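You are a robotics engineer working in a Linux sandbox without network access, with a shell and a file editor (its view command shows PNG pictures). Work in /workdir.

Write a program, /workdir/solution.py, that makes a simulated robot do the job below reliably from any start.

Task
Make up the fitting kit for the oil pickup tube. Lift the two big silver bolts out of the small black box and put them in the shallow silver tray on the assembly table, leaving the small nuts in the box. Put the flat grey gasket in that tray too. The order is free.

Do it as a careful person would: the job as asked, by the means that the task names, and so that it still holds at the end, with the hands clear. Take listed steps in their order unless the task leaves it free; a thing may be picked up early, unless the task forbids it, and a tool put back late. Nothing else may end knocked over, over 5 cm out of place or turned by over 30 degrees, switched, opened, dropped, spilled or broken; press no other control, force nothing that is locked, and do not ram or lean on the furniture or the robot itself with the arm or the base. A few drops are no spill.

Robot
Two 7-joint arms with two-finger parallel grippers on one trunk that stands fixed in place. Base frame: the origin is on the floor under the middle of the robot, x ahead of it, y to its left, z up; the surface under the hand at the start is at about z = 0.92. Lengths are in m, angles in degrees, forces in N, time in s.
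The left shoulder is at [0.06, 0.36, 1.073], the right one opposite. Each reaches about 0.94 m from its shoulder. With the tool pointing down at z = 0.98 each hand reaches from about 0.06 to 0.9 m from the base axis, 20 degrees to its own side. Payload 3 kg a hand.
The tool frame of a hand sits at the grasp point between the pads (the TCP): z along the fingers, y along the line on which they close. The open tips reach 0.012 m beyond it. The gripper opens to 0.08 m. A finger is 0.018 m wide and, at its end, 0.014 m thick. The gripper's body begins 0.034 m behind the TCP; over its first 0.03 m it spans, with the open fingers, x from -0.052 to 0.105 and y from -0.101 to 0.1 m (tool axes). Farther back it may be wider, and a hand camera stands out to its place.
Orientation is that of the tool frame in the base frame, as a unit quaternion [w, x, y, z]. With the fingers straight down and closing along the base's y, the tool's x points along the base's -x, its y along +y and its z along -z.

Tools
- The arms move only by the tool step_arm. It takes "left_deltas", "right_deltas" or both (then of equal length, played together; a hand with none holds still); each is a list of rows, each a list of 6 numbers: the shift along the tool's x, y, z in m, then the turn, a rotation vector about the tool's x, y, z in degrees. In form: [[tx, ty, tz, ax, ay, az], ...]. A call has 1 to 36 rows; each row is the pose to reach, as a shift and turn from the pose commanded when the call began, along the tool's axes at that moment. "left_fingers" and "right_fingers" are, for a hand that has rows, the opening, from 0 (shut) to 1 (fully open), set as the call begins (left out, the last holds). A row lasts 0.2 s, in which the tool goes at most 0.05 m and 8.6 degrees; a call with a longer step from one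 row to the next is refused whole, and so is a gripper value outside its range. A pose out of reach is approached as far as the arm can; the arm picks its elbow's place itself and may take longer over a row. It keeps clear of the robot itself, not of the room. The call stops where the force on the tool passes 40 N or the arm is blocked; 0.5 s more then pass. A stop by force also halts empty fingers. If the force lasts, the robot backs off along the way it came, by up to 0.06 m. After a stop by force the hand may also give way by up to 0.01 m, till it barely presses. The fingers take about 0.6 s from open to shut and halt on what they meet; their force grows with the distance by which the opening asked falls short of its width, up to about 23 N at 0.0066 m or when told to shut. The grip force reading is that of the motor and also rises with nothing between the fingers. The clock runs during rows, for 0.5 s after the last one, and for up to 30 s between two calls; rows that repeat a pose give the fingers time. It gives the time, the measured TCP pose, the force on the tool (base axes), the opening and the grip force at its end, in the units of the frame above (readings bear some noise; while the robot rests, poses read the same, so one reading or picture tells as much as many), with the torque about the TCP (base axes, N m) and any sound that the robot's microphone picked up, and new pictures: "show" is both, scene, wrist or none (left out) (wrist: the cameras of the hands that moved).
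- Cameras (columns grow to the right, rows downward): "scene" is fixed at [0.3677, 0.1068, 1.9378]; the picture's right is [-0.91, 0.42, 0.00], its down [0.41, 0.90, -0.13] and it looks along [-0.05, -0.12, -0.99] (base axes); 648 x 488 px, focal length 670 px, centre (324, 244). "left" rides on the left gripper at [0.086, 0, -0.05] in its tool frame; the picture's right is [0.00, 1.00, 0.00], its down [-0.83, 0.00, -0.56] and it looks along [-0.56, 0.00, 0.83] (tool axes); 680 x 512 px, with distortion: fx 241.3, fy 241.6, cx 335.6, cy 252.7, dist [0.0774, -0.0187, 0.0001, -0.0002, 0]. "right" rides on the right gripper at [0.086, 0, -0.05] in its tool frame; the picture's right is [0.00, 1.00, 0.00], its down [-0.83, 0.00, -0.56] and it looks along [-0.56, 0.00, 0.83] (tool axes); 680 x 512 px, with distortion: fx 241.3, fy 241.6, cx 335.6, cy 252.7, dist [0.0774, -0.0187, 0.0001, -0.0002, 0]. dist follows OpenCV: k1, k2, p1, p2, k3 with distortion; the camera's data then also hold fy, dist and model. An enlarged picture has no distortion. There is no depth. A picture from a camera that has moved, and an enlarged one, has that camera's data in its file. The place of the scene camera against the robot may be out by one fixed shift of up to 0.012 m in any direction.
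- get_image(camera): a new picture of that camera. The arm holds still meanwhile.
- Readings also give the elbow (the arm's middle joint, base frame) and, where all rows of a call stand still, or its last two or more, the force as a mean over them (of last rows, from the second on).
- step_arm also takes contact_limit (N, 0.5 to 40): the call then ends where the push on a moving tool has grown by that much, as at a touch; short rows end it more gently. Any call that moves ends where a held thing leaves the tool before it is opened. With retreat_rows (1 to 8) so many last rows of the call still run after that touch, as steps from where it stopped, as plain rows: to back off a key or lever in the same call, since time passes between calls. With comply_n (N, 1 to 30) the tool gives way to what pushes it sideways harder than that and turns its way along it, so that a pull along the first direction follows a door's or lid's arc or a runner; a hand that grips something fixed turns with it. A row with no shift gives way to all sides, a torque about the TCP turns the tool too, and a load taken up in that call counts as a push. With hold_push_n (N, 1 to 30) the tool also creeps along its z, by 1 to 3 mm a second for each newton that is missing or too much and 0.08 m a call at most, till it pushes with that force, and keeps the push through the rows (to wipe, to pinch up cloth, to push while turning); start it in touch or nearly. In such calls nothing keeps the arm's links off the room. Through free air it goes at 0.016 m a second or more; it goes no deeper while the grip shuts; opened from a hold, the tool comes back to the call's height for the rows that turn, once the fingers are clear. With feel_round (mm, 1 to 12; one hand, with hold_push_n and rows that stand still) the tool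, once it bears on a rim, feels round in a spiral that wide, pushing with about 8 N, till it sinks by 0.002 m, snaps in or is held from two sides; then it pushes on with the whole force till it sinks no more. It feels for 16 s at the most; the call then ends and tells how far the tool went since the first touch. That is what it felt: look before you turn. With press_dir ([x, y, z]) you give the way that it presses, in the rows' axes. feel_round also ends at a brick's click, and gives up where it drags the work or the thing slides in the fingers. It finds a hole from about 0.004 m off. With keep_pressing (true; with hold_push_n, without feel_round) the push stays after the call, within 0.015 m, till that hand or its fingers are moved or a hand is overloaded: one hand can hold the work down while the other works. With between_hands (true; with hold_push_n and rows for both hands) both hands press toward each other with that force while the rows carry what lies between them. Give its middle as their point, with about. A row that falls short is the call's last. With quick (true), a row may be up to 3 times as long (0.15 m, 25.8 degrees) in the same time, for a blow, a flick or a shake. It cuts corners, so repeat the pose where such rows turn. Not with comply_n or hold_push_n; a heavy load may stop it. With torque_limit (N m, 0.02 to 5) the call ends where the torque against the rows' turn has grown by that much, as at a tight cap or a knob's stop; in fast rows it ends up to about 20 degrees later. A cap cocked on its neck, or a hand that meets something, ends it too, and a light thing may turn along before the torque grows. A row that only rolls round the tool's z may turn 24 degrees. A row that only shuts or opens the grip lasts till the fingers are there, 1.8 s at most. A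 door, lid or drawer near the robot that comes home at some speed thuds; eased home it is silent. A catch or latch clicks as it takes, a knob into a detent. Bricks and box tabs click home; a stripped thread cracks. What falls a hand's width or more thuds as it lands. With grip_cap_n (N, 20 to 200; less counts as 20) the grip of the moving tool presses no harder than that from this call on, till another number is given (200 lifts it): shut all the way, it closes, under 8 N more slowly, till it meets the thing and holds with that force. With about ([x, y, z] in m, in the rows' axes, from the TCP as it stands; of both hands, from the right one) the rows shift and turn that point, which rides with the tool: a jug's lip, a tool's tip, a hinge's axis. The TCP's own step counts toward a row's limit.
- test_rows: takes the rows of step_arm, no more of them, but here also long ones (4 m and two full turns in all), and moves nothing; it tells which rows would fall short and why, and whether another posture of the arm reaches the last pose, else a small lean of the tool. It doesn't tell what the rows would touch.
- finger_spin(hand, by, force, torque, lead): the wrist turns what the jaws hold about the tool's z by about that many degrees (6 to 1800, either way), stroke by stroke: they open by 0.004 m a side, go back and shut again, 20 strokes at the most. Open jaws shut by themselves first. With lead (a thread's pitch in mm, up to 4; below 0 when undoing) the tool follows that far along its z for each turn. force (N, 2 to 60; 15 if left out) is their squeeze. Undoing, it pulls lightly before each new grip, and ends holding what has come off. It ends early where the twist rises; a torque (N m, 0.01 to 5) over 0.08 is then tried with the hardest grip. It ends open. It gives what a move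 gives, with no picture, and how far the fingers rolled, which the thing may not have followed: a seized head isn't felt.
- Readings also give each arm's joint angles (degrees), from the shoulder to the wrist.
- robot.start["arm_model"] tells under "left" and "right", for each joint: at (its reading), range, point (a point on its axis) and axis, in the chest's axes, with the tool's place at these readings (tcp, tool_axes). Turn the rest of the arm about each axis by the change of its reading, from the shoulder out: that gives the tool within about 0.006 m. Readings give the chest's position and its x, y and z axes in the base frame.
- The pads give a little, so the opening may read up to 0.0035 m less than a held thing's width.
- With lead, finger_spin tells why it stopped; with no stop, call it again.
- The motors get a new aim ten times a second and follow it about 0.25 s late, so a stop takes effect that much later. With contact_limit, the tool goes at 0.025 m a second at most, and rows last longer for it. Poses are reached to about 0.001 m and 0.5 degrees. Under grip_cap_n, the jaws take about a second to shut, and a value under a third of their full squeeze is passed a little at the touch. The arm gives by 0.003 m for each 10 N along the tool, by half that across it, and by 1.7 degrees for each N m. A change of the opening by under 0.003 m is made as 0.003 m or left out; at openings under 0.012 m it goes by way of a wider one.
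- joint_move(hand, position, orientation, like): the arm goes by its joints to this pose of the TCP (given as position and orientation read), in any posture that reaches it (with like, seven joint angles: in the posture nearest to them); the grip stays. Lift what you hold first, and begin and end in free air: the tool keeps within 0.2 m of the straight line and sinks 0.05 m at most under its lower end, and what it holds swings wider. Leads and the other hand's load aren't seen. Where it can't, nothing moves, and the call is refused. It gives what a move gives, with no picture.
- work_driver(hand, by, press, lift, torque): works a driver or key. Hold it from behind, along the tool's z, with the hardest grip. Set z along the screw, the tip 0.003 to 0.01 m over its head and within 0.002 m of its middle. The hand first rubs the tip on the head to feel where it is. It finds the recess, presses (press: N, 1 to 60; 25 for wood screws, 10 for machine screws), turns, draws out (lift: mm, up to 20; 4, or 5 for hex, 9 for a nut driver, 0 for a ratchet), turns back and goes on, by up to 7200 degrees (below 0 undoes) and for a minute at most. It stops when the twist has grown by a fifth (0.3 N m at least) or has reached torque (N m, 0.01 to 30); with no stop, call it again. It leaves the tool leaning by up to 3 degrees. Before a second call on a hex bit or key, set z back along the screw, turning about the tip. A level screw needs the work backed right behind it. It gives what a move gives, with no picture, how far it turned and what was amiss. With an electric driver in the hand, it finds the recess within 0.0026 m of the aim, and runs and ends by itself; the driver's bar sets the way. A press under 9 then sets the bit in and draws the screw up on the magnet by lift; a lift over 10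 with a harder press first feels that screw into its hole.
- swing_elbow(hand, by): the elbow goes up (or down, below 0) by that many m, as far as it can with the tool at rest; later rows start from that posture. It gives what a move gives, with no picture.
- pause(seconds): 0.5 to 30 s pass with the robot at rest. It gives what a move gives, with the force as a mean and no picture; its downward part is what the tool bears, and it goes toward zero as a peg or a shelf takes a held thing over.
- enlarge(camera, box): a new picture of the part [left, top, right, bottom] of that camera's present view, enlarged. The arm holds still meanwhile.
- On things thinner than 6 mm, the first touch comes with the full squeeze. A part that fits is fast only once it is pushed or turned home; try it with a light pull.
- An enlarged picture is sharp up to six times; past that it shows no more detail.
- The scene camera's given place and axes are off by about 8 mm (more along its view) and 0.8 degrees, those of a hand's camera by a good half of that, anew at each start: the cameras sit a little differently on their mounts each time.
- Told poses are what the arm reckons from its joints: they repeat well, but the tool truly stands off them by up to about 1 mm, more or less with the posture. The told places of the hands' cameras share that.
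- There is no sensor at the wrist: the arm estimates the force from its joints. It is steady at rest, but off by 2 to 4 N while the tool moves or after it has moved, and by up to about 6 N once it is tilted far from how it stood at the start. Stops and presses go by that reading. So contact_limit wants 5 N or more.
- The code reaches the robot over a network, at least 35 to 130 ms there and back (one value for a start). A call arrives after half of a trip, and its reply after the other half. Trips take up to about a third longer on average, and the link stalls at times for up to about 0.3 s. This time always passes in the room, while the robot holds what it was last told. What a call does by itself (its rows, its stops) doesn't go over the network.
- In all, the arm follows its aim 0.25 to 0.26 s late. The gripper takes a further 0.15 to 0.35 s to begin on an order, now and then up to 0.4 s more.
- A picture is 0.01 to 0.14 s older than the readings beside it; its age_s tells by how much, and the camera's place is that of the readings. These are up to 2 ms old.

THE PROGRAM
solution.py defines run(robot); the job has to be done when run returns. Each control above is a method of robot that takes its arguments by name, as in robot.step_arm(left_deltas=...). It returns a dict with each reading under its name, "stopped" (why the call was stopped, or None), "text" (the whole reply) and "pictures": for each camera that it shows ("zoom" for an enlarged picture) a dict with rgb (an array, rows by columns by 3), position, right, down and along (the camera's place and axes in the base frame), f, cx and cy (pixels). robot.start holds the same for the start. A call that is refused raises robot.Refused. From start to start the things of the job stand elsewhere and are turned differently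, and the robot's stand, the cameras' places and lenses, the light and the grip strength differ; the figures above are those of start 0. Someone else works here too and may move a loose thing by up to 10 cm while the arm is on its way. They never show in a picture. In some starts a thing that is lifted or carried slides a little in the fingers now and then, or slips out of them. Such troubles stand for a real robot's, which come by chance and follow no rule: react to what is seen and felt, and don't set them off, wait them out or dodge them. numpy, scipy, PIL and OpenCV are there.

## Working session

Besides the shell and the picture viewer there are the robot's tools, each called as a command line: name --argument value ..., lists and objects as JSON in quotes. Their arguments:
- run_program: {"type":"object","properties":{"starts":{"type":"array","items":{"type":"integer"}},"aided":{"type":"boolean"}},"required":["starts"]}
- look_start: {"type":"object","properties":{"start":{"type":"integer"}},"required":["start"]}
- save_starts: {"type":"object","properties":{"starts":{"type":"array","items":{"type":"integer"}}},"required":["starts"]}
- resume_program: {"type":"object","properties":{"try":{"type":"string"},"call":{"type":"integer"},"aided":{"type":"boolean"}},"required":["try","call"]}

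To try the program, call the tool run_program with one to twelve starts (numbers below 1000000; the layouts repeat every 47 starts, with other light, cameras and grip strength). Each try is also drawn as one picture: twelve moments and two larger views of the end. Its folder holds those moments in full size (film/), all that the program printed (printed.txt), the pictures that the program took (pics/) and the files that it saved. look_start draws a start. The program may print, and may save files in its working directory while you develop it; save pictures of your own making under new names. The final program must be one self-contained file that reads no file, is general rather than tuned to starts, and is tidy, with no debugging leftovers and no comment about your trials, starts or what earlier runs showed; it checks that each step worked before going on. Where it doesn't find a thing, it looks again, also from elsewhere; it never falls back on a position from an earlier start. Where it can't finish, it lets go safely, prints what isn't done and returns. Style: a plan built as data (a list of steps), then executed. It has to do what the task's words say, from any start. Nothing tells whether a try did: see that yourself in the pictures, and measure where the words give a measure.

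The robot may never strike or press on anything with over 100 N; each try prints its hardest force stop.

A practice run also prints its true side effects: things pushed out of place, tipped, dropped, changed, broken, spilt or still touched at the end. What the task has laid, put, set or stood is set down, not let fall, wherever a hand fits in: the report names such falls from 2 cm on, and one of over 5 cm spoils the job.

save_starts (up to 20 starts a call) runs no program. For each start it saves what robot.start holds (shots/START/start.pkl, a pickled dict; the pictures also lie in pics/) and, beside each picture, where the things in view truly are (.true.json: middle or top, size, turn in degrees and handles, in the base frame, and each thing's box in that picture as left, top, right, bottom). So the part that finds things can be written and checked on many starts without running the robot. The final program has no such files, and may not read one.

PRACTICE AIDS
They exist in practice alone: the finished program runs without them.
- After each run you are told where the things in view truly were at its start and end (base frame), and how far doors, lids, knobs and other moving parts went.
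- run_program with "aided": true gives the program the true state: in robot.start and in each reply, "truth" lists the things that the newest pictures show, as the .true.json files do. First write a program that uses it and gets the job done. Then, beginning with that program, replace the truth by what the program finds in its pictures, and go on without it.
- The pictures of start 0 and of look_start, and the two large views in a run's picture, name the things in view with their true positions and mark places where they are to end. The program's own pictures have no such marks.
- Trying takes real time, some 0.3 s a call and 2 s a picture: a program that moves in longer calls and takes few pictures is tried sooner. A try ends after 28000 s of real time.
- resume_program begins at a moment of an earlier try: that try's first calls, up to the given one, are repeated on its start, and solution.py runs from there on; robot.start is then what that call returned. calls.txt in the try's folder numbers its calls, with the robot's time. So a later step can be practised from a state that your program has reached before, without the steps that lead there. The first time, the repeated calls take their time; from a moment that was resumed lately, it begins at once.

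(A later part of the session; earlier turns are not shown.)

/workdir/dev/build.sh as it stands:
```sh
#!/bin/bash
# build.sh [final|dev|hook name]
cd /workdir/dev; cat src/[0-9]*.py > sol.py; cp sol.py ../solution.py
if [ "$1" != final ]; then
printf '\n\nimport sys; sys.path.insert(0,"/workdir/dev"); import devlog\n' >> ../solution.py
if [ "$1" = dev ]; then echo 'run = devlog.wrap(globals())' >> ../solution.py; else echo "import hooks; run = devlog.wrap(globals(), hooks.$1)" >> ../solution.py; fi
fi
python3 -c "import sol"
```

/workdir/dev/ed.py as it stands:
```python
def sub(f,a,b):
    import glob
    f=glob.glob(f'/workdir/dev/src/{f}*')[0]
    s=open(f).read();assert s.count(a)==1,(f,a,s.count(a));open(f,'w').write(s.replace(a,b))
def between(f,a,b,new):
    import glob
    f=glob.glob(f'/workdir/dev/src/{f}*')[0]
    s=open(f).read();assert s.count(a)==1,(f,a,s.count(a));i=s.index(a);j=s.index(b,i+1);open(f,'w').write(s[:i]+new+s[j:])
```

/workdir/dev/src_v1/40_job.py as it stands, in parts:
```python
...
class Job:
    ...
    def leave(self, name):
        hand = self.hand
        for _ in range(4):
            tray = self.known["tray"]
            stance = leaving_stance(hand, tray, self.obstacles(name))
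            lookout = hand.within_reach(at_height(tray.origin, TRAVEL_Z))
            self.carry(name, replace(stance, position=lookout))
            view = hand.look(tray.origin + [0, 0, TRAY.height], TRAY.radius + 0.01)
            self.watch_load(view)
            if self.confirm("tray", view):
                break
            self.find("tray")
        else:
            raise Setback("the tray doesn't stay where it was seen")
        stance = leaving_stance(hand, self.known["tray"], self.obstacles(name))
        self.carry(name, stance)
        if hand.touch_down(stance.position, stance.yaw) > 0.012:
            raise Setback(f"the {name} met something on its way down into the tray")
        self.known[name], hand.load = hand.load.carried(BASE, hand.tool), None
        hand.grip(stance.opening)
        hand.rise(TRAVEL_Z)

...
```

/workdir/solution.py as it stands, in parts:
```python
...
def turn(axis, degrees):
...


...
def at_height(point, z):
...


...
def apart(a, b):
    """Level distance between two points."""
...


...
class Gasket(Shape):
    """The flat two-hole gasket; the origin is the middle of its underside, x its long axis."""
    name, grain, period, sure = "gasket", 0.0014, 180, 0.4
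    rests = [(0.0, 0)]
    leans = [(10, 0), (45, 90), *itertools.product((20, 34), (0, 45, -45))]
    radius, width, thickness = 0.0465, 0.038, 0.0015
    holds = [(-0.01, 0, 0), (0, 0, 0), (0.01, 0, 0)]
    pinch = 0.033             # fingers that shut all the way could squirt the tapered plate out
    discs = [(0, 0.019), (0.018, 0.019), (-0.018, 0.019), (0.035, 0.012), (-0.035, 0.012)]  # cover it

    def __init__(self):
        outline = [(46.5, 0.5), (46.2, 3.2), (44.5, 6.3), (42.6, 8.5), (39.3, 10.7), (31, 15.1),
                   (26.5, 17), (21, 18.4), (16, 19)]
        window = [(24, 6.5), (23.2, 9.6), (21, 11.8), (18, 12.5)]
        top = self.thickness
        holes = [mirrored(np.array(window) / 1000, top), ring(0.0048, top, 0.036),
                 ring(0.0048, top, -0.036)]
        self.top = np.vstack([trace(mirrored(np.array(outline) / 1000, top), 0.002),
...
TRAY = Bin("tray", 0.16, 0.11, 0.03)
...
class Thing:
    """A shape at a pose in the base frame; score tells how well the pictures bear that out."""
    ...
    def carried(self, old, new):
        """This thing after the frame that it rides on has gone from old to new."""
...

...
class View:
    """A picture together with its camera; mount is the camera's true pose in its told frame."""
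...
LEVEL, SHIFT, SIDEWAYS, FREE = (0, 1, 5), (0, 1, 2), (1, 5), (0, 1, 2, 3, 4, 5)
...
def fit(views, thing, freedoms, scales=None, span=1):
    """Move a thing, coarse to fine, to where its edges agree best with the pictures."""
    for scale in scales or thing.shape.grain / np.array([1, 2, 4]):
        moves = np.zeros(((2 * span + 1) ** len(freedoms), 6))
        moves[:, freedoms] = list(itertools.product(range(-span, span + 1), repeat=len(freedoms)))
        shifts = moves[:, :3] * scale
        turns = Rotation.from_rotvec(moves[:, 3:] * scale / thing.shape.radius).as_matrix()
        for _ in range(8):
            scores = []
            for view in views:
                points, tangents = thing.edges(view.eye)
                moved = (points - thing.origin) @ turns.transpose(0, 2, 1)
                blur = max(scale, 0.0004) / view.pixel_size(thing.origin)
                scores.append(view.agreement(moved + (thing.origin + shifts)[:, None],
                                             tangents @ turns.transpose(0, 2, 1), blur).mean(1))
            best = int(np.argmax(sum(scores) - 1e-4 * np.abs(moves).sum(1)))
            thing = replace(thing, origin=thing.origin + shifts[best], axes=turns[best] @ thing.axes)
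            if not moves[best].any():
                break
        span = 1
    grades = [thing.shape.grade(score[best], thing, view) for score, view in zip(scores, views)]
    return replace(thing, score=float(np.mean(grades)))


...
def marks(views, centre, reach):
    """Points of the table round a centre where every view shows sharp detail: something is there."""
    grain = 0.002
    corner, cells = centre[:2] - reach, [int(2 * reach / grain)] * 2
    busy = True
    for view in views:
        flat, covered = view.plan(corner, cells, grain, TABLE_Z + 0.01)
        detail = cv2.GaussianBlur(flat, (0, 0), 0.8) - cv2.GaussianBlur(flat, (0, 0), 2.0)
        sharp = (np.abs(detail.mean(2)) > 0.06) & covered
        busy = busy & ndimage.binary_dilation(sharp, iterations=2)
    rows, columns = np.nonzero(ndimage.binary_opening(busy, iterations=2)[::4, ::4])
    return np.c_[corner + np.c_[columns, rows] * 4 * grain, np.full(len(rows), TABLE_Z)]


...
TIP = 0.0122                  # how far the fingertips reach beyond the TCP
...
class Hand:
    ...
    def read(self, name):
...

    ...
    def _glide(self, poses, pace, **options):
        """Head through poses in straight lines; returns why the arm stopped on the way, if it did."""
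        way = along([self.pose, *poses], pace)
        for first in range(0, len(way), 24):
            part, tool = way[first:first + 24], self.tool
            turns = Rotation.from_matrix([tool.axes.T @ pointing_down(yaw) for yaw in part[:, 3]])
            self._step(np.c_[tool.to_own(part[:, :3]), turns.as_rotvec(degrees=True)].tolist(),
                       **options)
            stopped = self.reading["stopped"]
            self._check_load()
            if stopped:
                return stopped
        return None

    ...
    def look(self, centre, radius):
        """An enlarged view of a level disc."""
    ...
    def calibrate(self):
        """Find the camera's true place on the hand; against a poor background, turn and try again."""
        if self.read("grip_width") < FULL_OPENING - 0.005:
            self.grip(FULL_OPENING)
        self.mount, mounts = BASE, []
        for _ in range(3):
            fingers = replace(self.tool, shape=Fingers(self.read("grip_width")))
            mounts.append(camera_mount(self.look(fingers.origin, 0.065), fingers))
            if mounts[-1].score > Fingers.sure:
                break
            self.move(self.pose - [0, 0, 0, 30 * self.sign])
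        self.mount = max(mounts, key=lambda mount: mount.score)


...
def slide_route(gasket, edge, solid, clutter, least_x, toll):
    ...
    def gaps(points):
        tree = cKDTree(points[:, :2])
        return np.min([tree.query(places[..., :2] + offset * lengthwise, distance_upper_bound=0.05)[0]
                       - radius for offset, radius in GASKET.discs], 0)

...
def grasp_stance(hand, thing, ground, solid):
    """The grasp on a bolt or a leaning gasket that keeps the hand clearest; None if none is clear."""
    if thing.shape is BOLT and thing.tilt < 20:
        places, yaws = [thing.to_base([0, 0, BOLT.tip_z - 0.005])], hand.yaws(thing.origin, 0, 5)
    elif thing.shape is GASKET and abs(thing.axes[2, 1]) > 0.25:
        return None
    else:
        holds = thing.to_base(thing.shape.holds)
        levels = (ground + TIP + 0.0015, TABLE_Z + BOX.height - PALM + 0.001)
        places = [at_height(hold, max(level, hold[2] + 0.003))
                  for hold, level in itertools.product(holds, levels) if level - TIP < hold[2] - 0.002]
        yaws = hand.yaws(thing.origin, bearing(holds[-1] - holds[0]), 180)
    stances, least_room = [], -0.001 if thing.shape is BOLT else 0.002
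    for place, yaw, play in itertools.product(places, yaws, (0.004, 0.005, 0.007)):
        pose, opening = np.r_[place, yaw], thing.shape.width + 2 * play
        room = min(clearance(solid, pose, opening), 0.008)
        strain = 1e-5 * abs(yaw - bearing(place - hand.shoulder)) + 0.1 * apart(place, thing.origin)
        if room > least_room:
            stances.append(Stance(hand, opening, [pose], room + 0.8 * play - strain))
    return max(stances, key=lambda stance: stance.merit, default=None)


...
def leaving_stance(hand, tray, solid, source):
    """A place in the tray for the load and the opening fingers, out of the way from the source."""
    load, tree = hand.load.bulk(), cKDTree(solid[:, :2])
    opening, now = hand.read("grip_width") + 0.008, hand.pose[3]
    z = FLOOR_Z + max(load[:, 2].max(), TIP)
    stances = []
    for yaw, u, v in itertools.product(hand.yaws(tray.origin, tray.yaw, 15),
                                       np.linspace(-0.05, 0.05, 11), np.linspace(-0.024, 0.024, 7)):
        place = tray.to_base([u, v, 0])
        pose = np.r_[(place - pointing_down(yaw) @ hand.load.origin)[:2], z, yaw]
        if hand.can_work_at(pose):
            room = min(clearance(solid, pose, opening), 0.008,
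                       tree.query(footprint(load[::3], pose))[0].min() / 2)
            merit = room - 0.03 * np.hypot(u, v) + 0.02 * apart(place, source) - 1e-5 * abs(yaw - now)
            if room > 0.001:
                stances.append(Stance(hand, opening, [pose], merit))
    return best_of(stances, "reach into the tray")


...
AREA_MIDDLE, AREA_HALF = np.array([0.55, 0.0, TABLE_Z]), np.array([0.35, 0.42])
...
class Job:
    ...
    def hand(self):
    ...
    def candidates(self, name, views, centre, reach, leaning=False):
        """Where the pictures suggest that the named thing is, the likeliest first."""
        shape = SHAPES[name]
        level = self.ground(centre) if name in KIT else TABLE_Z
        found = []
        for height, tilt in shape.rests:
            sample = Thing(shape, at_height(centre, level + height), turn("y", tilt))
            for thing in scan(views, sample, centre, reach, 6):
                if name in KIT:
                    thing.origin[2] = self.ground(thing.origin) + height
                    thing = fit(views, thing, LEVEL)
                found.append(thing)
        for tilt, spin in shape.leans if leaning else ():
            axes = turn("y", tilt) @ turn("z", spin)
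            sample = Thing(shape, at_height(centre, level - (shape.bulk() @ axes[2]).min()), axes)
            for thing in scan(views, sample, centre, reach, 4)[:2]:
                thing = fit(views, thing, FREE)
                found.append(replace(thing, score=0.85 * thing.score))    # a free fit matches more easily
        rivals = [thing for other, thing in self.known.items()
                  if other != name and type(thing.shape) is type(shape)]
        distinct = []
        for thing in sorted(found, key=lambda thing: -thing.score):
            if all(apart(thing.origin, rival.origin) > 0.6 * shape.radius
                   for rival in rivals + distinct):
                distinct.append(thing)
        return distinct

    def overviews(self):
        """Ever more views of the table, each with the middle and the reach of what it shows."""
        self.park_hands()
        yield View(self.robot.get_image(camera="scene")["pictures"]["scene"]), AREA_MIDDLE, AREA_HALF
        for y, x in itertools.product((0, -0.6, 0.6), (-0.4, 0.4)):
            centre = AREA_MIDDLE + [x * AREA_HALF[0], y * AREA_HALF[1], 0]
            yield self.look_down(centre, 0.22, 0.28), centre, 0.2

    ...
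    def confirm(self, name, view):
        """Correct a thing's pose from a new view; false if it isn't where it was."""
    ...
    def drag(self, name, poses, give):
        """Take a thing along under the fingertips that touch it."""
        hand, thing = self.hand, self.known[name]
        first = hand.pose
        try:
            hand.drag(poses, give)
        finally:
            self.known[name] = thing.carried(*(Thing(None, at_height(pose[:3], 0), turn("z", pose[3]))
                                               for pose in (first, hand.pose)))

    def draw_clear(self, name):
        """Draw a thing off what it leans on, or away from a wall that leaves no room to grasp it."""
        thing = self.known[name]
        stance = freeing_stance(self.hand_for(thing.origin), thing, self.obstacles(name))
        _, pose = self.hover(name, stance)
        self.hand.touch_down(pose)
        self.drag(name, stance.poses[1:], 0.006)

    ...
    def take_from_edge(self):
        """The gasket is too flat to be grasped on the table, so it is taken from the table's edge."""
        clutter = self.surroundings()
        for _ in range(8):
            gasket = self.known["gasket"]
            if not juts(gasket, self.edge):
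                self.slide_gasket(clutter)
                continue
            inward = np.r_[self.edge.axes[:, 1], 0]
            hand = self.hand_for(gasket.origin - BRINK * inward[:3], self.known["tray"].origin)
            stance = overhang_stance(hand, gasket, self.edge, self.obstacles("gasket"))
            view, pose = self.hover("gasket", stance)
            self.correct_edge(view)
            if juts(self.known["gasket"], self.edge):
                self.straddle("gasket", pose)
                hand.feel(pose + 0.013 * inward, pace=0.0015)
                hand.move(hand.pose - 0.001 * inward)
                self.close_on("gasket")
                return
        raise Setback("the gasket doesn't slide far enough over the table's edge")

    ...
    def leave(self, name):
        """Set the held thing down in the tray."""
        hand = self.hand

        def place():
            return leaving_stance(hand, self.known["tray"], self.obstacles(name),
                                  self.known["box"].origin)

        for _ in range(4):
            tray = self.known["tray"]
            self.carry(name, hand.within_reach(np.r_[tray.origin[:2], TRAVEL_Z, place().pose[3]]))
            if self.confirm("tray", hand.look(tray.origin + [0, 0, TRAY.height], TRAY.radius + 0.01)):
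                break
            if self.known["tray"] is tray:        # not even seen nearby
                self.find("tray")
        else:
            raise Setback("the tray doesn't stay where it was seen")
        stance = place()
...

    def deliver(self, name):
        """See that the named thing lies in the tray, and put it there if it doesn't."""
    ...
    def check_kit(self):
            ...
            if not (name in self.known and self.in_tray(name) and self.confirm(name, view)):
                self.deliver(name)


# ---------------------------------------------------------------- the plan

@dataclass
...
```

run_program --starts '[48,53,71,56,59,64,76,62,70,49,50,54]'

```text
start 48: the program ran to its end; ended at 190 s after 115 calls; force stops 0; side effects: none; picture: runs/027_start48/film.png
truly, at the start (base frame, m): flange bolt middle [0.415, -0.03, 0.947], turned -90.0 degrees; parts tray middle [0.561, 0.193, 0.935], turned 120.0 degrees; flange bolt middle [0.365, 0.03, 0.947], turned -90.0 degrees; flange gasket middle [0.671, -0.139, 0.921], turned 145.0 degrees; nut middle [0.355, -0.035, 0.928], turned -90.0 degrees; nut middle [0.425, 0.035, 0.928], turned -90.0 degrees; nut middle [0.39, 0.0, 0.928], turned -90.0 degrees; empty plastic bag middle [0.706, 0.012, 0.925], its own corners [[0.661, 0.058, 0.938], [0.637, 0.03, 0.923], [0.746, -0.044, 0.92], [0.775, -0.006, 0.922]], 71% lying open; parts tray middle [0.39, 0.0, 0.947], turned -90.0 degrees; dead blow mallet middle [0.784, 0.433, 0.951], turned -89.0 degrees; seal bag middle [0.731, 0.094, 0.923], turned -90.0 degrees; sponge middle [0.585, 0.5, 0.936]; oil pickup tube middle [0.845, -0.073, 0.938], turned -90.0 degrees; lid middle [0.985, 0.293, 1.118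], turned -115.0 degrees; long flange bolt middle [0.928, -0.149, 0.945], turned -56.0 degrees; long flange bolt middle [0.929, -0.133, 0.945], turned -67.0 degrees
truly, at the end (base frame, m): flange bolt middle [0.551, 0.246, 0.947], turned -100.0 degrees; parts tray middle [0.561, 0.193, 0.935], turned 120.0 degrees; flange bolt middle [0.572, 0.224, 0.947], turned -60.0 degrees; flange gasket middle [0.556, 0.189, 0.925], turned 150.0 degrees; nut middle [0.355, -0.035, 0.928], turned -90.0 degrees; nut middle [0.425, 0.035, 0.928], turned -90.0 degrees; nut middle [0.39, 0.0, 0.928], turned -90.0 degrees; sponge middle [0.585, 0.5, 0.936]; piston middle [0.67, 0.62, 0.972], turned -70.0 degrees; tappet middle [0.657, 0.71, 0.947], turned -90.0 degrees

start 53: the program ran to its end; ended at 182 s after 108 calls; force stops 0; side effects: none; picture: runs/027_start53/film.png
truly, at the start (base frame, m): flange bolt middle [0.365, 0.02, 0.947], turned -90.0 degrees; parts tray middle [0.482, 0.012, 0.935], turned 80.0 degrees; flange bolt middle [0.315, 0.08, 0.947], turned -90.0 degrees; flange gasket middle [0.696, -0.093, 0.921], turned 78.0 degrees; nut middle [0.305, 0.015, 0.928], turned -90.0 degrees; nut middle [0.375, 0.085, 0.928], turned -90.0 degrees; nut middle [0.34, 0.05, 0.928], turned -90.0 degrees; parts tray middle [0.34, 0.05, 0.947], turned -90.0 degrees; seal bag middle [0.681, 0.144, 0.923], turned -90.0 degrees; empty plastic bag middle [0.656, 0.062, 0.925], its own corners [[0.611, 0.108, 0.938], [0.587, 0.08, 0.923], [0.696, 0.006, 0.92], [0.725, 0.044, 0.922]], 71% lying open; oil pickup tube middle [0.795, -0.023, 0.938], turned -90.0 degrees; long flange bolt middle [0.878, -0.099, 0.945], turned -56.0 degrees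; long flange bolt middle [0.879, -0.083, 0.945], turned -67.0 degrees; long flange bolt middle [0.88, -0.067, 0.945], turned -81.0 degrees; dead blow mallet middle [0.734, 0.483, 0.951], turned -89.0 degrees; long flange bolt middle [0.879, -0.052, 0.945], turned -76.0 degrees
truly, at the end (base frame, m): flange bolt middle [0.488, -0.04, 0.947], turned -76.0 degrees; parts tray middle [0.482, 0.012, 0.935], turned 80.0 degrees; flange bolt middle [0.508, 0.058, 0.947], turned -66.0 degrees; flange gasket middle [0.482, 0.01, 0.925], turned 5.0 degrees; nut middle [0.305, 0.015, 0.928], turned -90.0 degrees; nut middle [0.375, 0.085, 0.928], turned -90.0 degrees; nut middle [0.34, 0.05, 0.928], turned -90.0 degrees; sponge middle [0.535, 0.55, 0.936]; piston middle [0.62, 0.67, 0.972], turned -70.0 degrees; tappet middle [0.607, 0.76, 0.947], turned -90.0 degrees

start 71: the program ran to its end; ended at 156 s after 97 calls; force stops 0; side effects: none; picture: runs/027_start71/film.png
truly, at the start (base frame, m): flange bolt middle [0.415, -0.03, 0.947], turned -90.0 degrees; parts tray middle [0.56, 0.125, 0.935], turned -157.0 degrees; flange bolt middle [0.365, 0.03, 0.947], turned -90.0 degrees; flange gasket middle [0.713, -0.197, 0.921], turned -164.0 degrees; nut middle [0.355, -0.035, 0.928], turned -90.0 degrees; nut middle [0.425, 0.035, 0.928], turned -90.0 degrees; nut middle [0.39, 0.0, 0.928], turned -90.0 degrees; dead blow mallet middle [0.784, 0.433, 0.951], turned -89.0 degrees; sponge middle [0.585, 0.5, 0.936]; piston middle [0.67, 0.62, 0.972], turned -70.0 degrees; lid middle [0.985, 0.293, 1.118], turned -115.0 degrees; seal bag middle [0.731, 0.094, 0.923], turned -90.0 degrees; empty plastic bag middle [0.706, 0.012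, 0.925], its own corners [[0.661, 0.058, 0.938], [0.637, 0.03, 0.923], [0.746, -0.044, 0.92], [0.775, -0.006, 0.922]], 71% lying open; parts tray middle [0.39, 0.0, 0.947], turned -90.0 degrees; oil pickup tube middle [0.845, -0.073, 0.938], turned -90.0 degrees; water bottle middle [0.985, 0.293, 1.021], turned -115.0 degrees
truly, at the end (base frame, m): flange bolt middle [0.601, 0.159, 0.947], turned -98.0 degrees; parts tray middle [0.56, 0.125, 0.935], turned -157.0 degrees; flange bolt middle [0.535, 0.088, 0.947], turned -42.0 degrees; flange gasket middle [0.558, 0.133, 0.925], turned -6.0 degrees; nut middle [0.355, -0.035, 0.928], turned -90.0 degrees; nut middle [0.425, 0.035, 0.928], turned -90.0 degrees; nut middle [0.39, 0.0, 0.928], turned -90.0 degrees; sponge middle [0.585, 0.5, 0.936]; fuel injector middle [0.575, 0.73, 0.995], turned -90.0 degrees; piston middle [0.67, 0.62, 0.972], turned -70.0 degrees; tappet middle [0.657, 0.71, 0.947], turned -90.0 degrees

start 56: the program ran to its end; ended at 169 s after 107 calls; force stops 0; side effects: none; picture: runs/027_start56/film.png
truly, at the start (base frame, m): flange bolt middle [0.365, -0.03, 0.947], turned -90.0 degrees; parts tray middle [0.535, -0.171, 0.935], turned -118.0 degrees; flange bolt middle [0.315, 0.03, 0.947], turned -90.0 degrees; flange gasket middle [0.683, -0.147, 0.921], turned -129.0 degrees; nut middle [0.305, -0.035, 0.928], turned -90.0 degrees; nut middle [0.375, 0.035, 0.928], turned -90.0 degrees; nut middle [0.34, 0.0, 0.928], turned -90.0 degrees; empty plastic bag middle [0.656, 0.012, 0.925], its own corners [[0.611, 0.058, 0.938], [0.587, 0.03, 0.923], [0.696, -0.044, 0.92], [0.725, -0.006, 0.922]], 71% lying open; seal bag middle [0.681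, 0.094, 0.923], turned -90.0 degrees; parts tray middle [0.34, 0.0, 0.947], turned -90.0 degrees; oil pickup tube middle [0.795, -0.073, 0.938], turned -90.0 degrees; long flange bolt middle [0.881, -0.084, 0.945], turned -37.0 degrees; dead blow mallet middle [0.734, 0.433, 0.951], turned -89.0 degrees; long flange bolt middle [0.879, -0.102, 0.945], turned -76.0 degrees; flange bolt middle [0.914, 0.001, 0.938], turned -52.0 degrees; flange bolt middle [0.913, -0.014, 0.938], turned -48.0 degrees
truly, at the end (base frame, m): flange bolt middle [0.49, -0.204, 0.947], turned -68.0 degrees; parts tray middle [0.535, -0.171, 0.935], turned -118.0 degrees; flange bolt middle [0.532, -0.227, 0.947], turned -68.0 degrees; flange gasket middle [0.536, -0.17, 0.925], turned 62.0 degrees; nut middle [0.305, -0.035, 0.928], turned -90.0 degrees; nut middle [0.375, 0.035, 0.928], turned -90.0 degrees; nut middle [0.34, 0.0, 0.928], turned -90.0 degrees; sponge middle [0.535, 0.5, 0.936]

start 59: the program ran to its end; ended at 164 s after 99 calls; force stops 0; side effects: none; picture: runs/027_start59/film.png
truly, at the start (base frame, m): flange bolt middle [0.415, 0.02, 0.947], turned -90.0 degrees; parts tray middle [0.545, 0.116, 0.935], turned -80.0 degrees; flange bolt middle [0.365, 0.08, 0.947], turned -90.0 degrees; flange gasket middle [0.722, -0.151, 0.921], turned 139.0 degrees; nut middle [0.355, 0.015, 0.928], turned -90.0 degrees; nut middle [0.425, 0.085, 0.928], turned -90.0 degrees; nut middle [0.39, 0.05, 0.928], turned -90.0 degrees; dead blow mallet middle [0.784, 0.483, 0.951], turned -89.0 degrees; seal bag middle [0.731, 0.144, 0.923], turned -90.0 degrees; sponge middle [0.585, 0.55, 0.936]; empty plastic bag middle [0.706, 0.062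, 0.925], its own corners [[0.661, 0.108, 0.938], [0.637, 0.08, 0.923], [0.746, 0.006, 0.92], [0.775, 0.044, 0.922]], 71% lying open; lid middle [0.985, 0.343, 1.118], turned -115.0 degrees; water bottle middle [0.985, 0.343, 1.021], turned -115.0 degrees; parts tray middle [0.39, 0.05, 0.947], turned -90.0 degrees; piston middle [0.67, 0.67, 0.972], turned -70.0 degrees
truly, at the end (base frame, m): flange bolt middle [0.514, 0.161, 0.947], turned -34.0 degrees; parts tray middle [0.546, 0.116, 0.935], turned -80.0 degrees; flange bolt middle [0.577, 0.082, 0.947], turned -109.0 degrees; flange gasket middle [0.539, 0.117, 0.925], turned -109.0 degrees; nut middle [0.355, 0.015, 0.928], turned -90.0 degrees; nut middle [0.425, 0.085, 0.928], turned -90.0 degrees; nut middle [0.39, 0.05, 0.928], turned -90.0 degrees; sponge middle [0.585, 0.55, 0.936]; piston middle [0.67, 0.67, 0.972], turned -70.0 degrees

start 64: the program ran to its end; ended at 187 s after 106 calls; force stops 0; side effects: none; picture: runs/027_start64/film.png
truly, at the start (base frame, m): flange bolt middle [0.465, -0.08, 0.947], turned -90.0 degrees; parts tray middle [0.598, 0.128, 0.935], turned 176.0 degrees; flange bolt middle [0.415, -0.02, 0.947], turned -90.0 degrees; flange gasket middle [0.585, -0.193, 0.921], turned 11.0 degrees; nut middle [0.405, -0.085, 0.928], turned -90.0 degrees; nut middle [0.475, -0.015, 0.928], turned -90.0 degrees; nut middle [0.44, -0.05, 0.928], turned -90.0 degrees; parts tray middle [0.44, -0.05, 0.947], turned -90.0 degrees; dead blow mallet middle [0.834, 0.383, 0.951], turned -89.0 degrees; seal bag middle [0.781, 0.044, 0.923], turned -90.0 degrees; sponge middle [0.635, 0.45, 0.936]; empty plastic bag middle [0.756, -0.038, 0.925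], its own corners [[0.711, 0.008, 0.938], [0.687, -0.02, 0.923], [0.796, -0.094, 0.92], [0.825, -0.056, 0.922]], 71% lying open; lid middle [1.035, 0.243, 1.118], turned -115.0 degrees; piston middle [0.72, 0.57, 0.972], turned -70.0 degrees; water bottle middle [1.035, 0.243, 1.021], turned -115.0 degrees
truly, at the end (base frame, m): flange bolt middle [0.651, 0.149, 0.947], turned -133.0 degrees; parts tray middle [0.599, 0.129, 0.935], turned 176.0 degrees; flange bolt middle [0.556, 0.115, 0.947], turned -71.0 degrees; flange gasket middle [0.608, 0.133, 0.925], turned 145.0 degrees; nut middle [0.405, -0.085, 0.928], turned -90.0 degrees; nut middle [0.475, -0.015, 0.928], turned -90.0 degrees; nut middle [0.44, -0.05, 0.928], turned -90.0 degrees; sponge middle [0.635, 0.45, 0.936]; piston middle [0.72, 0.57, 0.972], turned -70.0 degrees

start 76: the program ran to its end; ended at 181 s after 106 calls; force stops 0; side effects: none; picture: runs/027_start76/film.png
truly, at the start (base frame, m): flange bolt middle [0.465, -0.08, 0.947], turned -90.0 degrees; parts tray middle [0.611, 0.114, 0.935], turned -67.0 degrees; flange bolt middle [0.415, -0.02, 0.947], turned -90.0 degrees; flange gasket middle [0.65, -0.187, 0.921], turned -13.0 degrees; nut middle [0.405, -0.085, 0.928], turned -90.0 degrees; nut middle [0.475, -0.015, 0.928], turned -90.0 degrees; nut middle [0.44, -0.05, 0.928], turned -90.0 degrees; parts tray middle [0.44, -0.05, 0.947], turned -90.0 degrees; sponge middle [0.635, 0.45, 0.936]; dead blow mallet middle [0.834, 0.383, 0.951], turned -89.0 degrees; empty plastic bag middle [0.756, -0.038, 0.925], its own corners [[0.711, 0.008, 0.938], [0.687, -0.02, 0.923], [0.796, -0.094, 0.92], [0.825, -0.056, 0.922]], 71% lying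 open; seal bag middle [0.781, 0.044, 0.923], turned -90.0 degrees; piston middle [0.72, 0.57, 0.972], turned -70.0 degrees
truly, at the end (base frame, m): flange bolt middle [0.616, 0.062, 0.947], turned -43.0 degrees; parts tray middle [0.611, 0.114, 0.935], turned -67.0 degrees; flange bolt middle [0.616, 0.163, 0.947], turned -107.0 degrees; flange gasket middle [0.605, 0.111, 0.925], turned -35.0 degrees; nut middle [0.405, -0.085, 0.928], turned -90.0 degrees; nut middle [0.475, -0.015, 0.928], turned -90.0 degrees; nut middle [0.44, -0.05, 0.928], turned -90.0 degrees; sponge middle [0.635, 0.45, 0.936]; fuel injector middle [0.625, 0.68, 0.995], turned -90.0 degrees; piston middle [0.72, 0.57, 0.972], turned -70.0 degrees

start 62: the program ran to its end; ended at 163 s after 98 calls; force stops 0; side effects: none; picture: runs/027_start62/film.png
truly, at the start (base frame, m): flange bolt middle [0.415, 0.02, 0.947], turned -90.0 degrees; parts tray middle [0.505, 0.237, 0.935], turned -149.0 degrees; flange bolt middle [0.365, 0.08, 0.947], turned -90.0 degrees; flange gasket middle [0.692, -0.153, 0.921], turned 154.0 degrees; nut middle [0.355, 0.015, 0.928], turned -90.0 degrees; nut middle [0.425, 0.085, 0.928], turned -90.0 degrees; nut middle [0.39, 0.05, 0.928], turned -90.0 degrees; sponge middle [0.585, 0.55, 0.936]; empty plastic bag middle [0.706, 0.062, 0.925], its own corners [[0.661, 0.108, 0.938], [0.637, 0.08, 0.923], [0.746, 0.006, 0.92], [0.775, 0.044, 0.922]], 71% lying open; oil pickup tube middle [0.845, -0.023, 0.938], turned -90.0 degrees; dead blow mallet middle [0.784, 0.483, 0.951], turned -89.0 degrees; long flange bolt middle [0.928, -0.099, 0.945], turned -56.0 degrees; long flange bolt middle [0.929, -0.083, 0.945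], turned -67.0 degrees; long flange bolt middle [0.93, -0.067, 0.945], turned -81.0 degrees; long flange bolt middle [0.929, -0.052, 0.945], turned -76.0 degrees; long flange bolt middle [0.931, -0.034, 0.945], turned -37.0 degrees
truly, at the end (base frame, m): flange bolt middle [0.48, 0.202, 0.947], turned -88.0 degrees; parts tray middle [0.505, 0.238, 0.935], turned -148.0 degrees; flange bolt middle [0.509, 0.211, 0.947], turned -72.0 degrees; flange gasket middle [0.51, 0.252, 0.925], turned -178.0 degrees; nut middle [0.355, 0.015, 0.928], turned -90.0 degrees; nut middle [0.425, 0.085, 0.928], turned -90.0 degrees; nut middle [0.39, 0.05, 0.928], turned -90.0 degrees; sponge middle [0.585, 0.55, 0.936]; piston middle [0.67, 0.67, 0.972], turned -70.0 degrees; fuel injector middle [0.575, 0.78, 0.995], turned -90.0 degrees

start 70: the program ran to its end; ended at 184 s after 107 calls; force stops 0; side effects: none; picture: runs/027_start70/film.png
truly, at the start (base frame, m): flange bolt middle [0.365, 0.02, 0.947], turned -90.0 degrees; parts tray middle [0.419, 0.241, 0.935], turned 180.0 degrees; flange bolt middle [0.315, 0.08, 0.947], turned -90.0 degrees; flange gasket middle [0.683, -0.043, 0.921], turned 155.0 degrees; nut middle [0.305, 0.015, 0.928], turned -90.0 degrees; nut middle [0.375, 0.085, 0.928], turned -90.0 degrees; nut middle [0.34, 0.05, 0.928], turned -90.0 degrees; sponge middle [0.535, 0.55, 0.936]; dead blow mallet middle [0.734, 0.483, 0.951], turned -89.0 degrees; parts tray middle [0.34, 0.05, 0.947], turned -90.0 degrees; piston middle [0.62, 0.67, 0.972], turned -70.0 degrees; seal bag middle [0.681, 0.144, 0.923], turned -90.0 degrees; lid middle [0.935, 0.343, 1.118], turned -115.0 degrees; empty plastic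 bag middle [0.656, 0.062, 0.925], its own corners [[0.611, 0.108, 0.938], [0.587, 0.08, 0.923], [0.696, 0.006, 0.92], [0.725, 0.044, 0.922]], 71% lying open; water bottle middle [0.935, 0.343, 1.021], turned -115.0 degrees
truly, at the end (base frame, m): flange bolt middle [0.377, 0.216, 0.947], turned -55.0 degrees; parts tray middle [0.418, 0.239, 0.935], turned 179.0 degrees; flange bolt middle [0.469, 0.254, 0.947], turned -76.0 degrees; flange gasket middle [0.42, 0.247, 0.925], turned 149.0 degrees; nut middle [0.305, 0.015, 0.928], turned -90.0 degrees; nut middle [0.375, 0.085, 0.928], turned -90.0 degrees; nut middle [0.34, 0.05, 0.928], turned -90.0 degrees; sponge middle [0.535, 0.55, 0.936]; piston middle [0.62, 0.67, 0.972], turned -70.0 degrees; fuel injector middle [0.525, 0.78, 0.995], turned -90.0 degrees; tappet middle [0.607, 0.76, 0.947], turned -90.0 degrees

start 49: the program ran to its end; ended at 180 s after 107 calls; force stops 0; side effects: none; picture: runs/027_start49/film.png
truly, at the start (base frame, m): flange bolt middle [0.415, -0.03, 0.947], turned -90.0 degrees; parts tray middle [0.445, 0.185, 0.935], turned -139.0 degrees; flange bolt middle [0.365, 0.03, 0.947], turned -90.0 degrees; flange gasket middle [0.576, -0.112, 0.921], turned -5.0 degrees; nut middle [0.355, -0.035, 0.928], turned -90.0 degrees; nut middle [0.425, 0.035, 0.928], turned -90.0 degrees; nut middle [0.39, 0.0, 0.928], turned -90.0 degrees; sponge middle [0.585, 0.5, 0.936]; dead blow mallet middle [0.784, 0.433, 0.951], turned -89.0 degrees; piston middle [0.67, 0.62, 0.972], turned -70.0 degrees; empty plastic bag middle [0.706, 0.012, 0.925], its own corners [[0.661, 0.058, 0.938], [0.637, 0.03, 0.923], [0.746, -0.044, 0.92], [0.775, -0.006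, 0.922]], 71% lying open; oil pickup tube middle [0.845, -0.073, 0.938], turned -90.0 degrees; parts tray middle [0.39, 0.0, 0.947], turned -90.0 degrees; seal bag middle [0.731, 0.094, 0.923], turned -90.0 degrees; long flange bolt middle [0.928, -0.149, 0.945], turned -56.0 degrees; long flange bolt middle [0.929, -0.133, 0.945], turned -67.0 degrees
truly, at the end (base frame, m): flange bolt middle [0.467, 0.238, 0.947], turned -88.0 degrees; parts tray middle [0.445, 0.187, 0.935], turned -139.0 degrees; flange bolt middle [0.426, 0.148, 0.947], turned -78.0 degrees; flange gasket middle [0.448, 0.198, 0.925], turned 12.0 degrees; nut middle [0.355, -0.035, 0.928], turned -90.0 degrees; nut middle [0.425, 0.035, 0.928], turned -90.0 degrees; nut middle [0.39, 0.0, 0.928], turned -90.0 degrees; sponge middle [0.585, 0.5, 0.936]; fuel injector middle [0.575, 0.73, 0.995], turned -90.0 degrees; piston middle [0.67, 0.62, 0.972], turned -70.0 degrees; tappet middle [0.657, 0.71, 0.947], turned -90.0 degrees

start 50: the program ran to its end; ended at 185 s after 108 calls; force stops 0; side effects: none; picture: runs/027_start50/film.png
truly, at the start (base frame, m): flange bolt middle [0.415, -0.03, 0.947], turned -90.0 degrees; parts tray middle [0.538, 0.204, 0.935], turned -34.0 degrees; flange bolt middle [0.365, 0.03, 0.947], turned -90.0 degrees; flange gasket middle [0.586, -0.103, 0.921], turned -10.0 degrees; nut middle [0.355, -0.035, 0.928], turned -90.0 degrees; nut middle [0.425, 0.035, 0.928], turned -90.0 degrees; nut middle [0.39, 0.0, 0.928], turned -90.0 degrees; empty plastic bag middle [0.706, 0.012, 0.925], its own corners [[0.661, 0.058, 0.938], [0.637, 0.03, 0.923], [0.746, -0.044, 0.92], [0.775, -0.006, 0.922]], 71% lying open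; sponge middle [0.585, 0.5, 0.936]; parts tray middle [0.39, 0.0, 0.947], turned -90.0 degrees; oil pickup tube middle [0.845, -0.073, 0.938], turned -90.0 degrees; seal bag middle [0.731, 0.094, 0.923], turned -90.0 degrees; dead blow mallet middle [0.784, 0.433, 0.951], turned -89.0 degrees; piston middle [0.67, 0.62, 0.972], turned -70.0 degrees; long flange bolt middle [0.929, -0.133, 0.945], turned -67.0 degrees; long flange bolt middle [0.929, -0.102, 0.945], turned -76.0 degrees
truly, at the end (base frame, m): flange bolt middle [0.511, 0.253, 0.947], turned -73.0 degrees; parts tray middle [0.539, 0.205, 0.935], turned -34.0 degrees; flange bolt middle [0.593, 0.197, 0.947], turned -79.0 degrees; flange gasket middle [0.538, 0.203, 0.925], turned -34.0 degrees; nut middle [0.355, -0.035, 0.928], turned -90.0 degrees; nut middle [0.425, 0.035, 0.928], turned -90.0 degrees; nut middle [0.39, 0.0, 0.928], turned -90.0 degrees; sponge middle [0.585, 0.5, 0.936]; fuel injector middle [0.575, 0.73, 0.995], turned -90.0 degrees; piston middle [0.67, 0.62, 0.972], turned -70.0 degrees; tappet middle [0.657, 0.71, 0.947], turned -90.0 degrees

start 54: the program ran to its end; ended at 169 s after 106 calls; force stops 0; side effects: none; picture: runs/027_start54/film.png
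truly, at the start (base frame, m): flange bolt middle [0.415, -0.03, 0.947], turned -90.0 degrees; parts tray middle [0.558, 0.0, 0.935], turned -84.0 degrees; flange bolt middle [0.365, 0.03, 0.947], turned -90.0 degrees; flange gasket middle [0.544, -0.162, 0.921], turned -23.0 degrees; nut middle [0.355, -0.035, 0.928], turned -90.0 degrees; nut middle [0.425, 0.035, 0.928], turned -90.0 degrees; nut middle [0.39, 0.0, 0.928], turned -90.0 degrees; parts tray middle [0.39, 0.0, 0.947], turned -90.0 degrees; seal bag middle [0.731, 0.094, 0.923], turned -90.0 degrees; empty plastic bag middle [0.706, 0.012, 0.925], its own corners [[0.661, 0.058, 0.938], [0.637, 0.03, 0.923], [0.746, -0.044, 0.92], [0.775, -0.006, 0.922]], 71% lying open; dead blow mallet middle [0.784, 0.433, 0.951], turned -89.0 degrees; sponge middle [0.585, 0.5, 0.936]
truly, at the end (base frame, m): flange bolt middle [0.579, 0.041, 0.947], turned -109.0 degrees; parts tray middle [0.557, -0.001, 0.935], turned -84.0 degrees; flange bolt middle [0.539, -0.05, 0.947], turned -76.0 degrees; flange gasket middle [0.549, -0.003, 0.925], turned -51.0 degrees; nut middle [0.355, -0.035, 0.928], turned -90.0 degrees; nut middle [0.425, 0.035, 0.928], turned -90.0 degrees; nut middle [0.39, 0.0, 0.928], turned -90.0 degrees; sponge middle [0.585, 0.5, 0.936]; piston middle [0.67, 0.62, 0.972], turned -70.0 degrees; tappet middle [0.657, 0.71, 0.947], turned -90.0 degrees
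```

View /workdir/runs/027_start62/film.png

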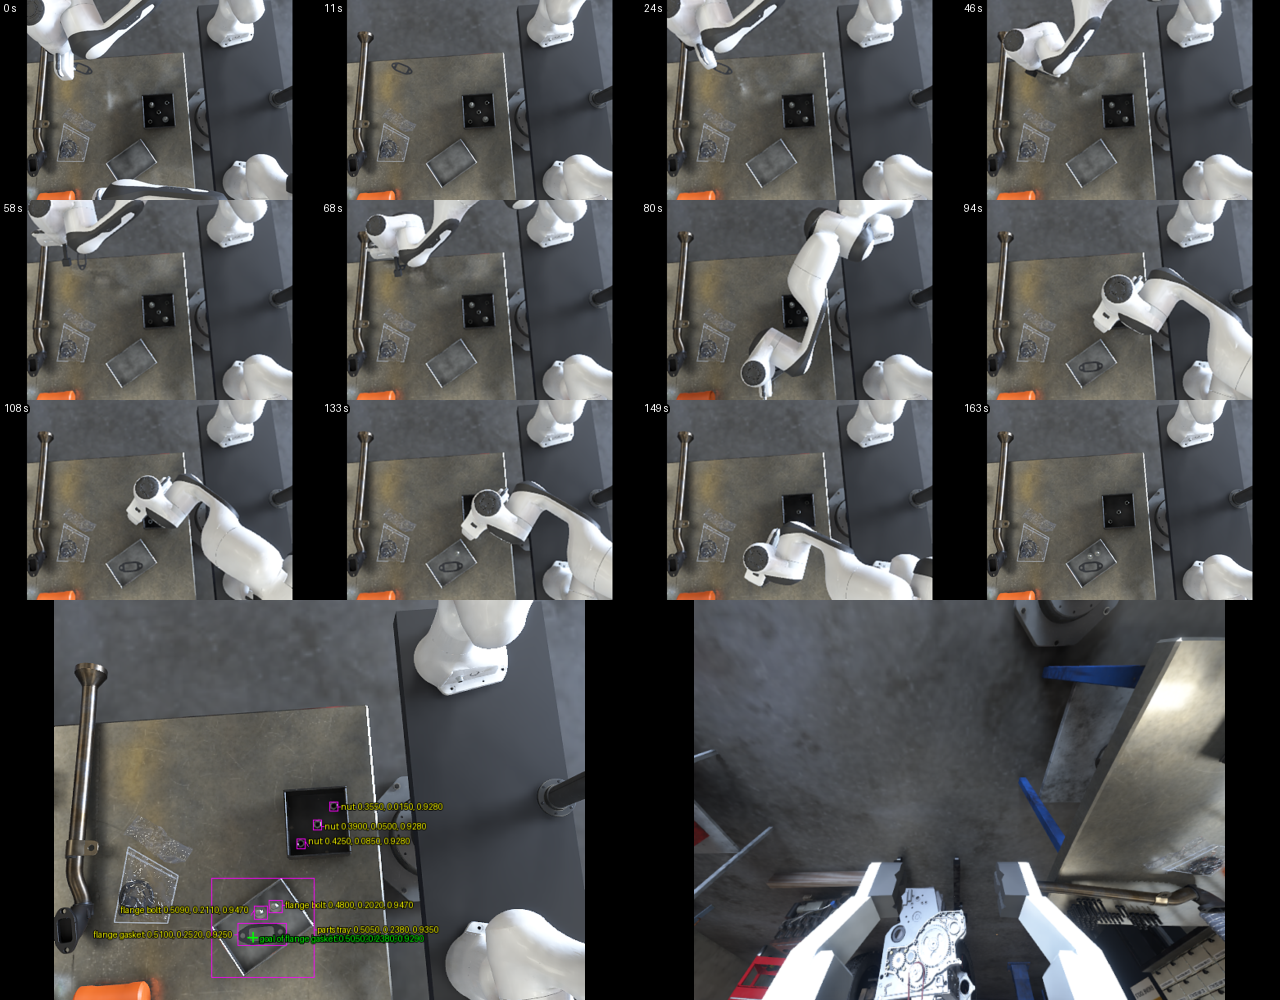

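```bash
cd /workdir; cp solution.py dev/solution_027.py; awk 'length>100{print FILENAME": "FNR": "length}' solution.py; python3 -m pyflakes solution.py 2>&1 | head; python3 - <<'E'
import ast,re
s=open('/workdir/solution.py').read()
t=ast.parse(s)
names=set()
for n in ast.walk(t):
    if isinstance(n,(ast.FunctionDef,ast.ClassDef)): names.add(n.name)
    if isinstance(n,ast.Name) and isinstance(n.ctx,ast.Store): names.add(n.id)
    if isinstance(n,ast.Attribute) and isinstance(n.ctx,ast.Store): names.add(n.attr)
    if isinstance(n,ast.arg): names.add(n.arg)
    if isinstance(n,ast.alias): names.add(n.asname or n.name)
print([n for n in names if len(re.findall(r'\b'+re.escape(n)+r'\b',s))<2])
for f in ast.walk(t):
    if isinstance(f,ast.FunctionDef):
        st={n.id for n in ast.walk(f) if isinstance(n,ast.Name) and isinstance(n.ctx,ast.Store)}|{a.arg for a in f.args.args}
        ld={n.id for n in ast.walk(f) if isinstance(n,ast.Name) and isinstance(n.ctx,ast.Load)}
        u=st-ld-{'_','self'}
        if u: print(f.name,u)
E
cat runs/027_start*/printed.txt | head; grep -niE "open\(|pickle|truth|start [0-9]|debug|trial" solution.py
```

```text
solution.py: 138: 102
solution.py: 376: 101
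solution.py: 438: 101
solution.py: 569: 102
solution.py: 645: 102
solution.py: 719: 102
solution.py: 780: 102
solution.py: 789: 103
solution.py: 839: 102
solution.py: 953: 106
solution.py: 966: 101
solution.py: 1089: 102
solution.py: 1093: 101
solution.py: 1157: 102
solution.py: 1222: 102
python3.13: No module named pyflakes
[]
grade {'thing', 'view'}
edges {'eye'}
edges {'eye'}
```

```bash
cd /workdir/dev; python3 - <<'E'
from ed import *
sub('10','''    discs = [(0, 0.019), (0.018, 0.019), (-0.018, 0.019), (0.035, 0.012), (-0.035, 0.012)]  # cover it
''','''    # (x, radius) of discs that together cover it
    discs = [(0, 0.019), (0.018, 0.019), (-0.018, 0.019), (0.035, 0.012), (-0.035, 0.012)]
''')
sub('20','''            thing = replace(thing, origin=thing.origin + shifts[best], axes=turns[best] @ thing.axes)
''','''            thing = replace(thing, origin=thing.origin + shifts[best],
                            axes=turns[best] @ thing.axes)
''')
sub('20','''"""Points of the table round a centre where every view shows sharp detail: something is there."""''','''"""Where something lies on the table round a centre: every view shows sharp detail there."""''')
sub('30','''"""Head through poses in straight lines; returns why the arm stopped on the way, if it did."""''','''"""Head through poses in straight lines; returns why the arm stopped, if it did."""''')
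sub('30','''"""Find the camera's true place on the hand; against a poor background, turn and try again."""''','''"""Find the camera's true place on the hand, turning away from a poor background."""''')
sub('35','''"""The grasp on a bolt or a leaning gasket that keeps the hand clearest; None if none is clear."""''','''"""The clearest grasp on a bolt or a raised gasket; None if there is no room for any."""''')
sub('35','''                  for hold, level in itertools.product(holds, levels) if level - TIP < hold[2] - 0.002]
''','''                  for hold, level in itertools.product(holds, levels)
                  if level - TIP < hold[2] - 0.002]
''')
sub('35','''            merit = room - 0.03 * np.hypot(u, v) + 0.02 * apart(place, source) - 1e-5 * abs(yaw - now)
''','''            merit = (room - 0.03 * np.hypot(u, v) + 0.02 * apart(place, source)
                     - 1e-5 * abs(yaw - now))
''')
sub('40','''                thing = fit(views, thing, FREE)
                found.append(replace(thing, score=0.85 * thing.score))    # a free fit matches more easily
''','''                thing = fit(views, thing, FREE)       # matches more easily, so it counts for less
                found.append(replace(thing, score=0.85 * thing.score))
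''')
sub('40','''        yield View(self.robot.get_image(camera="scene")["pictures"]["scene"]), AREA_MIDDLE, AREA_HALF
''','''        scene = self.robot.get_image(camera="scene")["pictures"]["scene"]
        yield View(scene), AREA_MIDDLE, AREA_HALF
''')
sub('40','''            self.known[name] = thing.carried(*(Thing(None, at_height(pose[:3], 0), turn("z", pose[3]))
                                               for pose in (first, hand.pose)))
''','''            old, new = (Thing(None, at_height(pose[:3], 0), turn("z", pose[3]))
                        for pose in (first, hand.pose))
            self.known[name] = thing.carried(old, new)
''')
sub('40','''"""Draw a thing off what it leans on, or away from a wall that leaves no room to grasp it."""''','''"""Draw a thing off what it leans on, or away from a wall that is in the fingers' way."""''')
sub('40','''"""The gasket is too flat to be grasped on the table, so it is taken from the table's edge."""''','''"""The gasket is too flat to be grasped on the table, so it is taken from the edge."""''')
sub('40','''            if self.confirm("tray", hand.look(tray.origin + [0, 0, TRAY.height], TRAY.radius + 0.01)):
''','''            view = hand.look(tray.origin + [0, 0, TRAY.height], TRAY.radius + 0.01)
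            if self.confirm("tray", view):
''')
sub('40','''                self.deliver(name)


# ----''','''                self.deliver(name)
        print("The gasket and both bolts are in the tray.")


# ----''')
E
./build.sh final; awk 'length>100{print FILENAME": "FNR": "length}' ../solution.py; python3 -c "
import random;random.seed(5)
L=[0,4,5,8,10,11,13,14,16,18,19,20,21,22,25,26,27,28,30,31,32,33,34,35,36]
print([l+47*random.randint(3,20000) for l in L])"
```

```text
../solution.py: 721: 102
[393531, 552301, 816442, 44799, 717230, 383672, 80007, 241688, 174480, 572713, 722550, 379874, 586534, 837562, 157193, 884049, 384158, 20332, 333918, 628750, 430599, 280576, 599942, 245939, 110956]
```

```bash
cd /workdir/dev; python3 - <<'E'
from ed import *
sub('35','''        tree = cKDTree(points[:, :2])
        return np.min([tree.query(places[..., :2] + offset * lengthwise, distance_upper_bound=0.05)[0]
''','''        tree, middles = cKDTree(points[:, :2]), places[..., :2]
        return np.min([tree.query(middles + offset * lengthwise, distance_upper_bound=0.05)[0]
''')
E
./build.sh final; awk 'length>100{print FILENAME": "FNR": "length}' ../solution.py
```

```text
(no output)
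```

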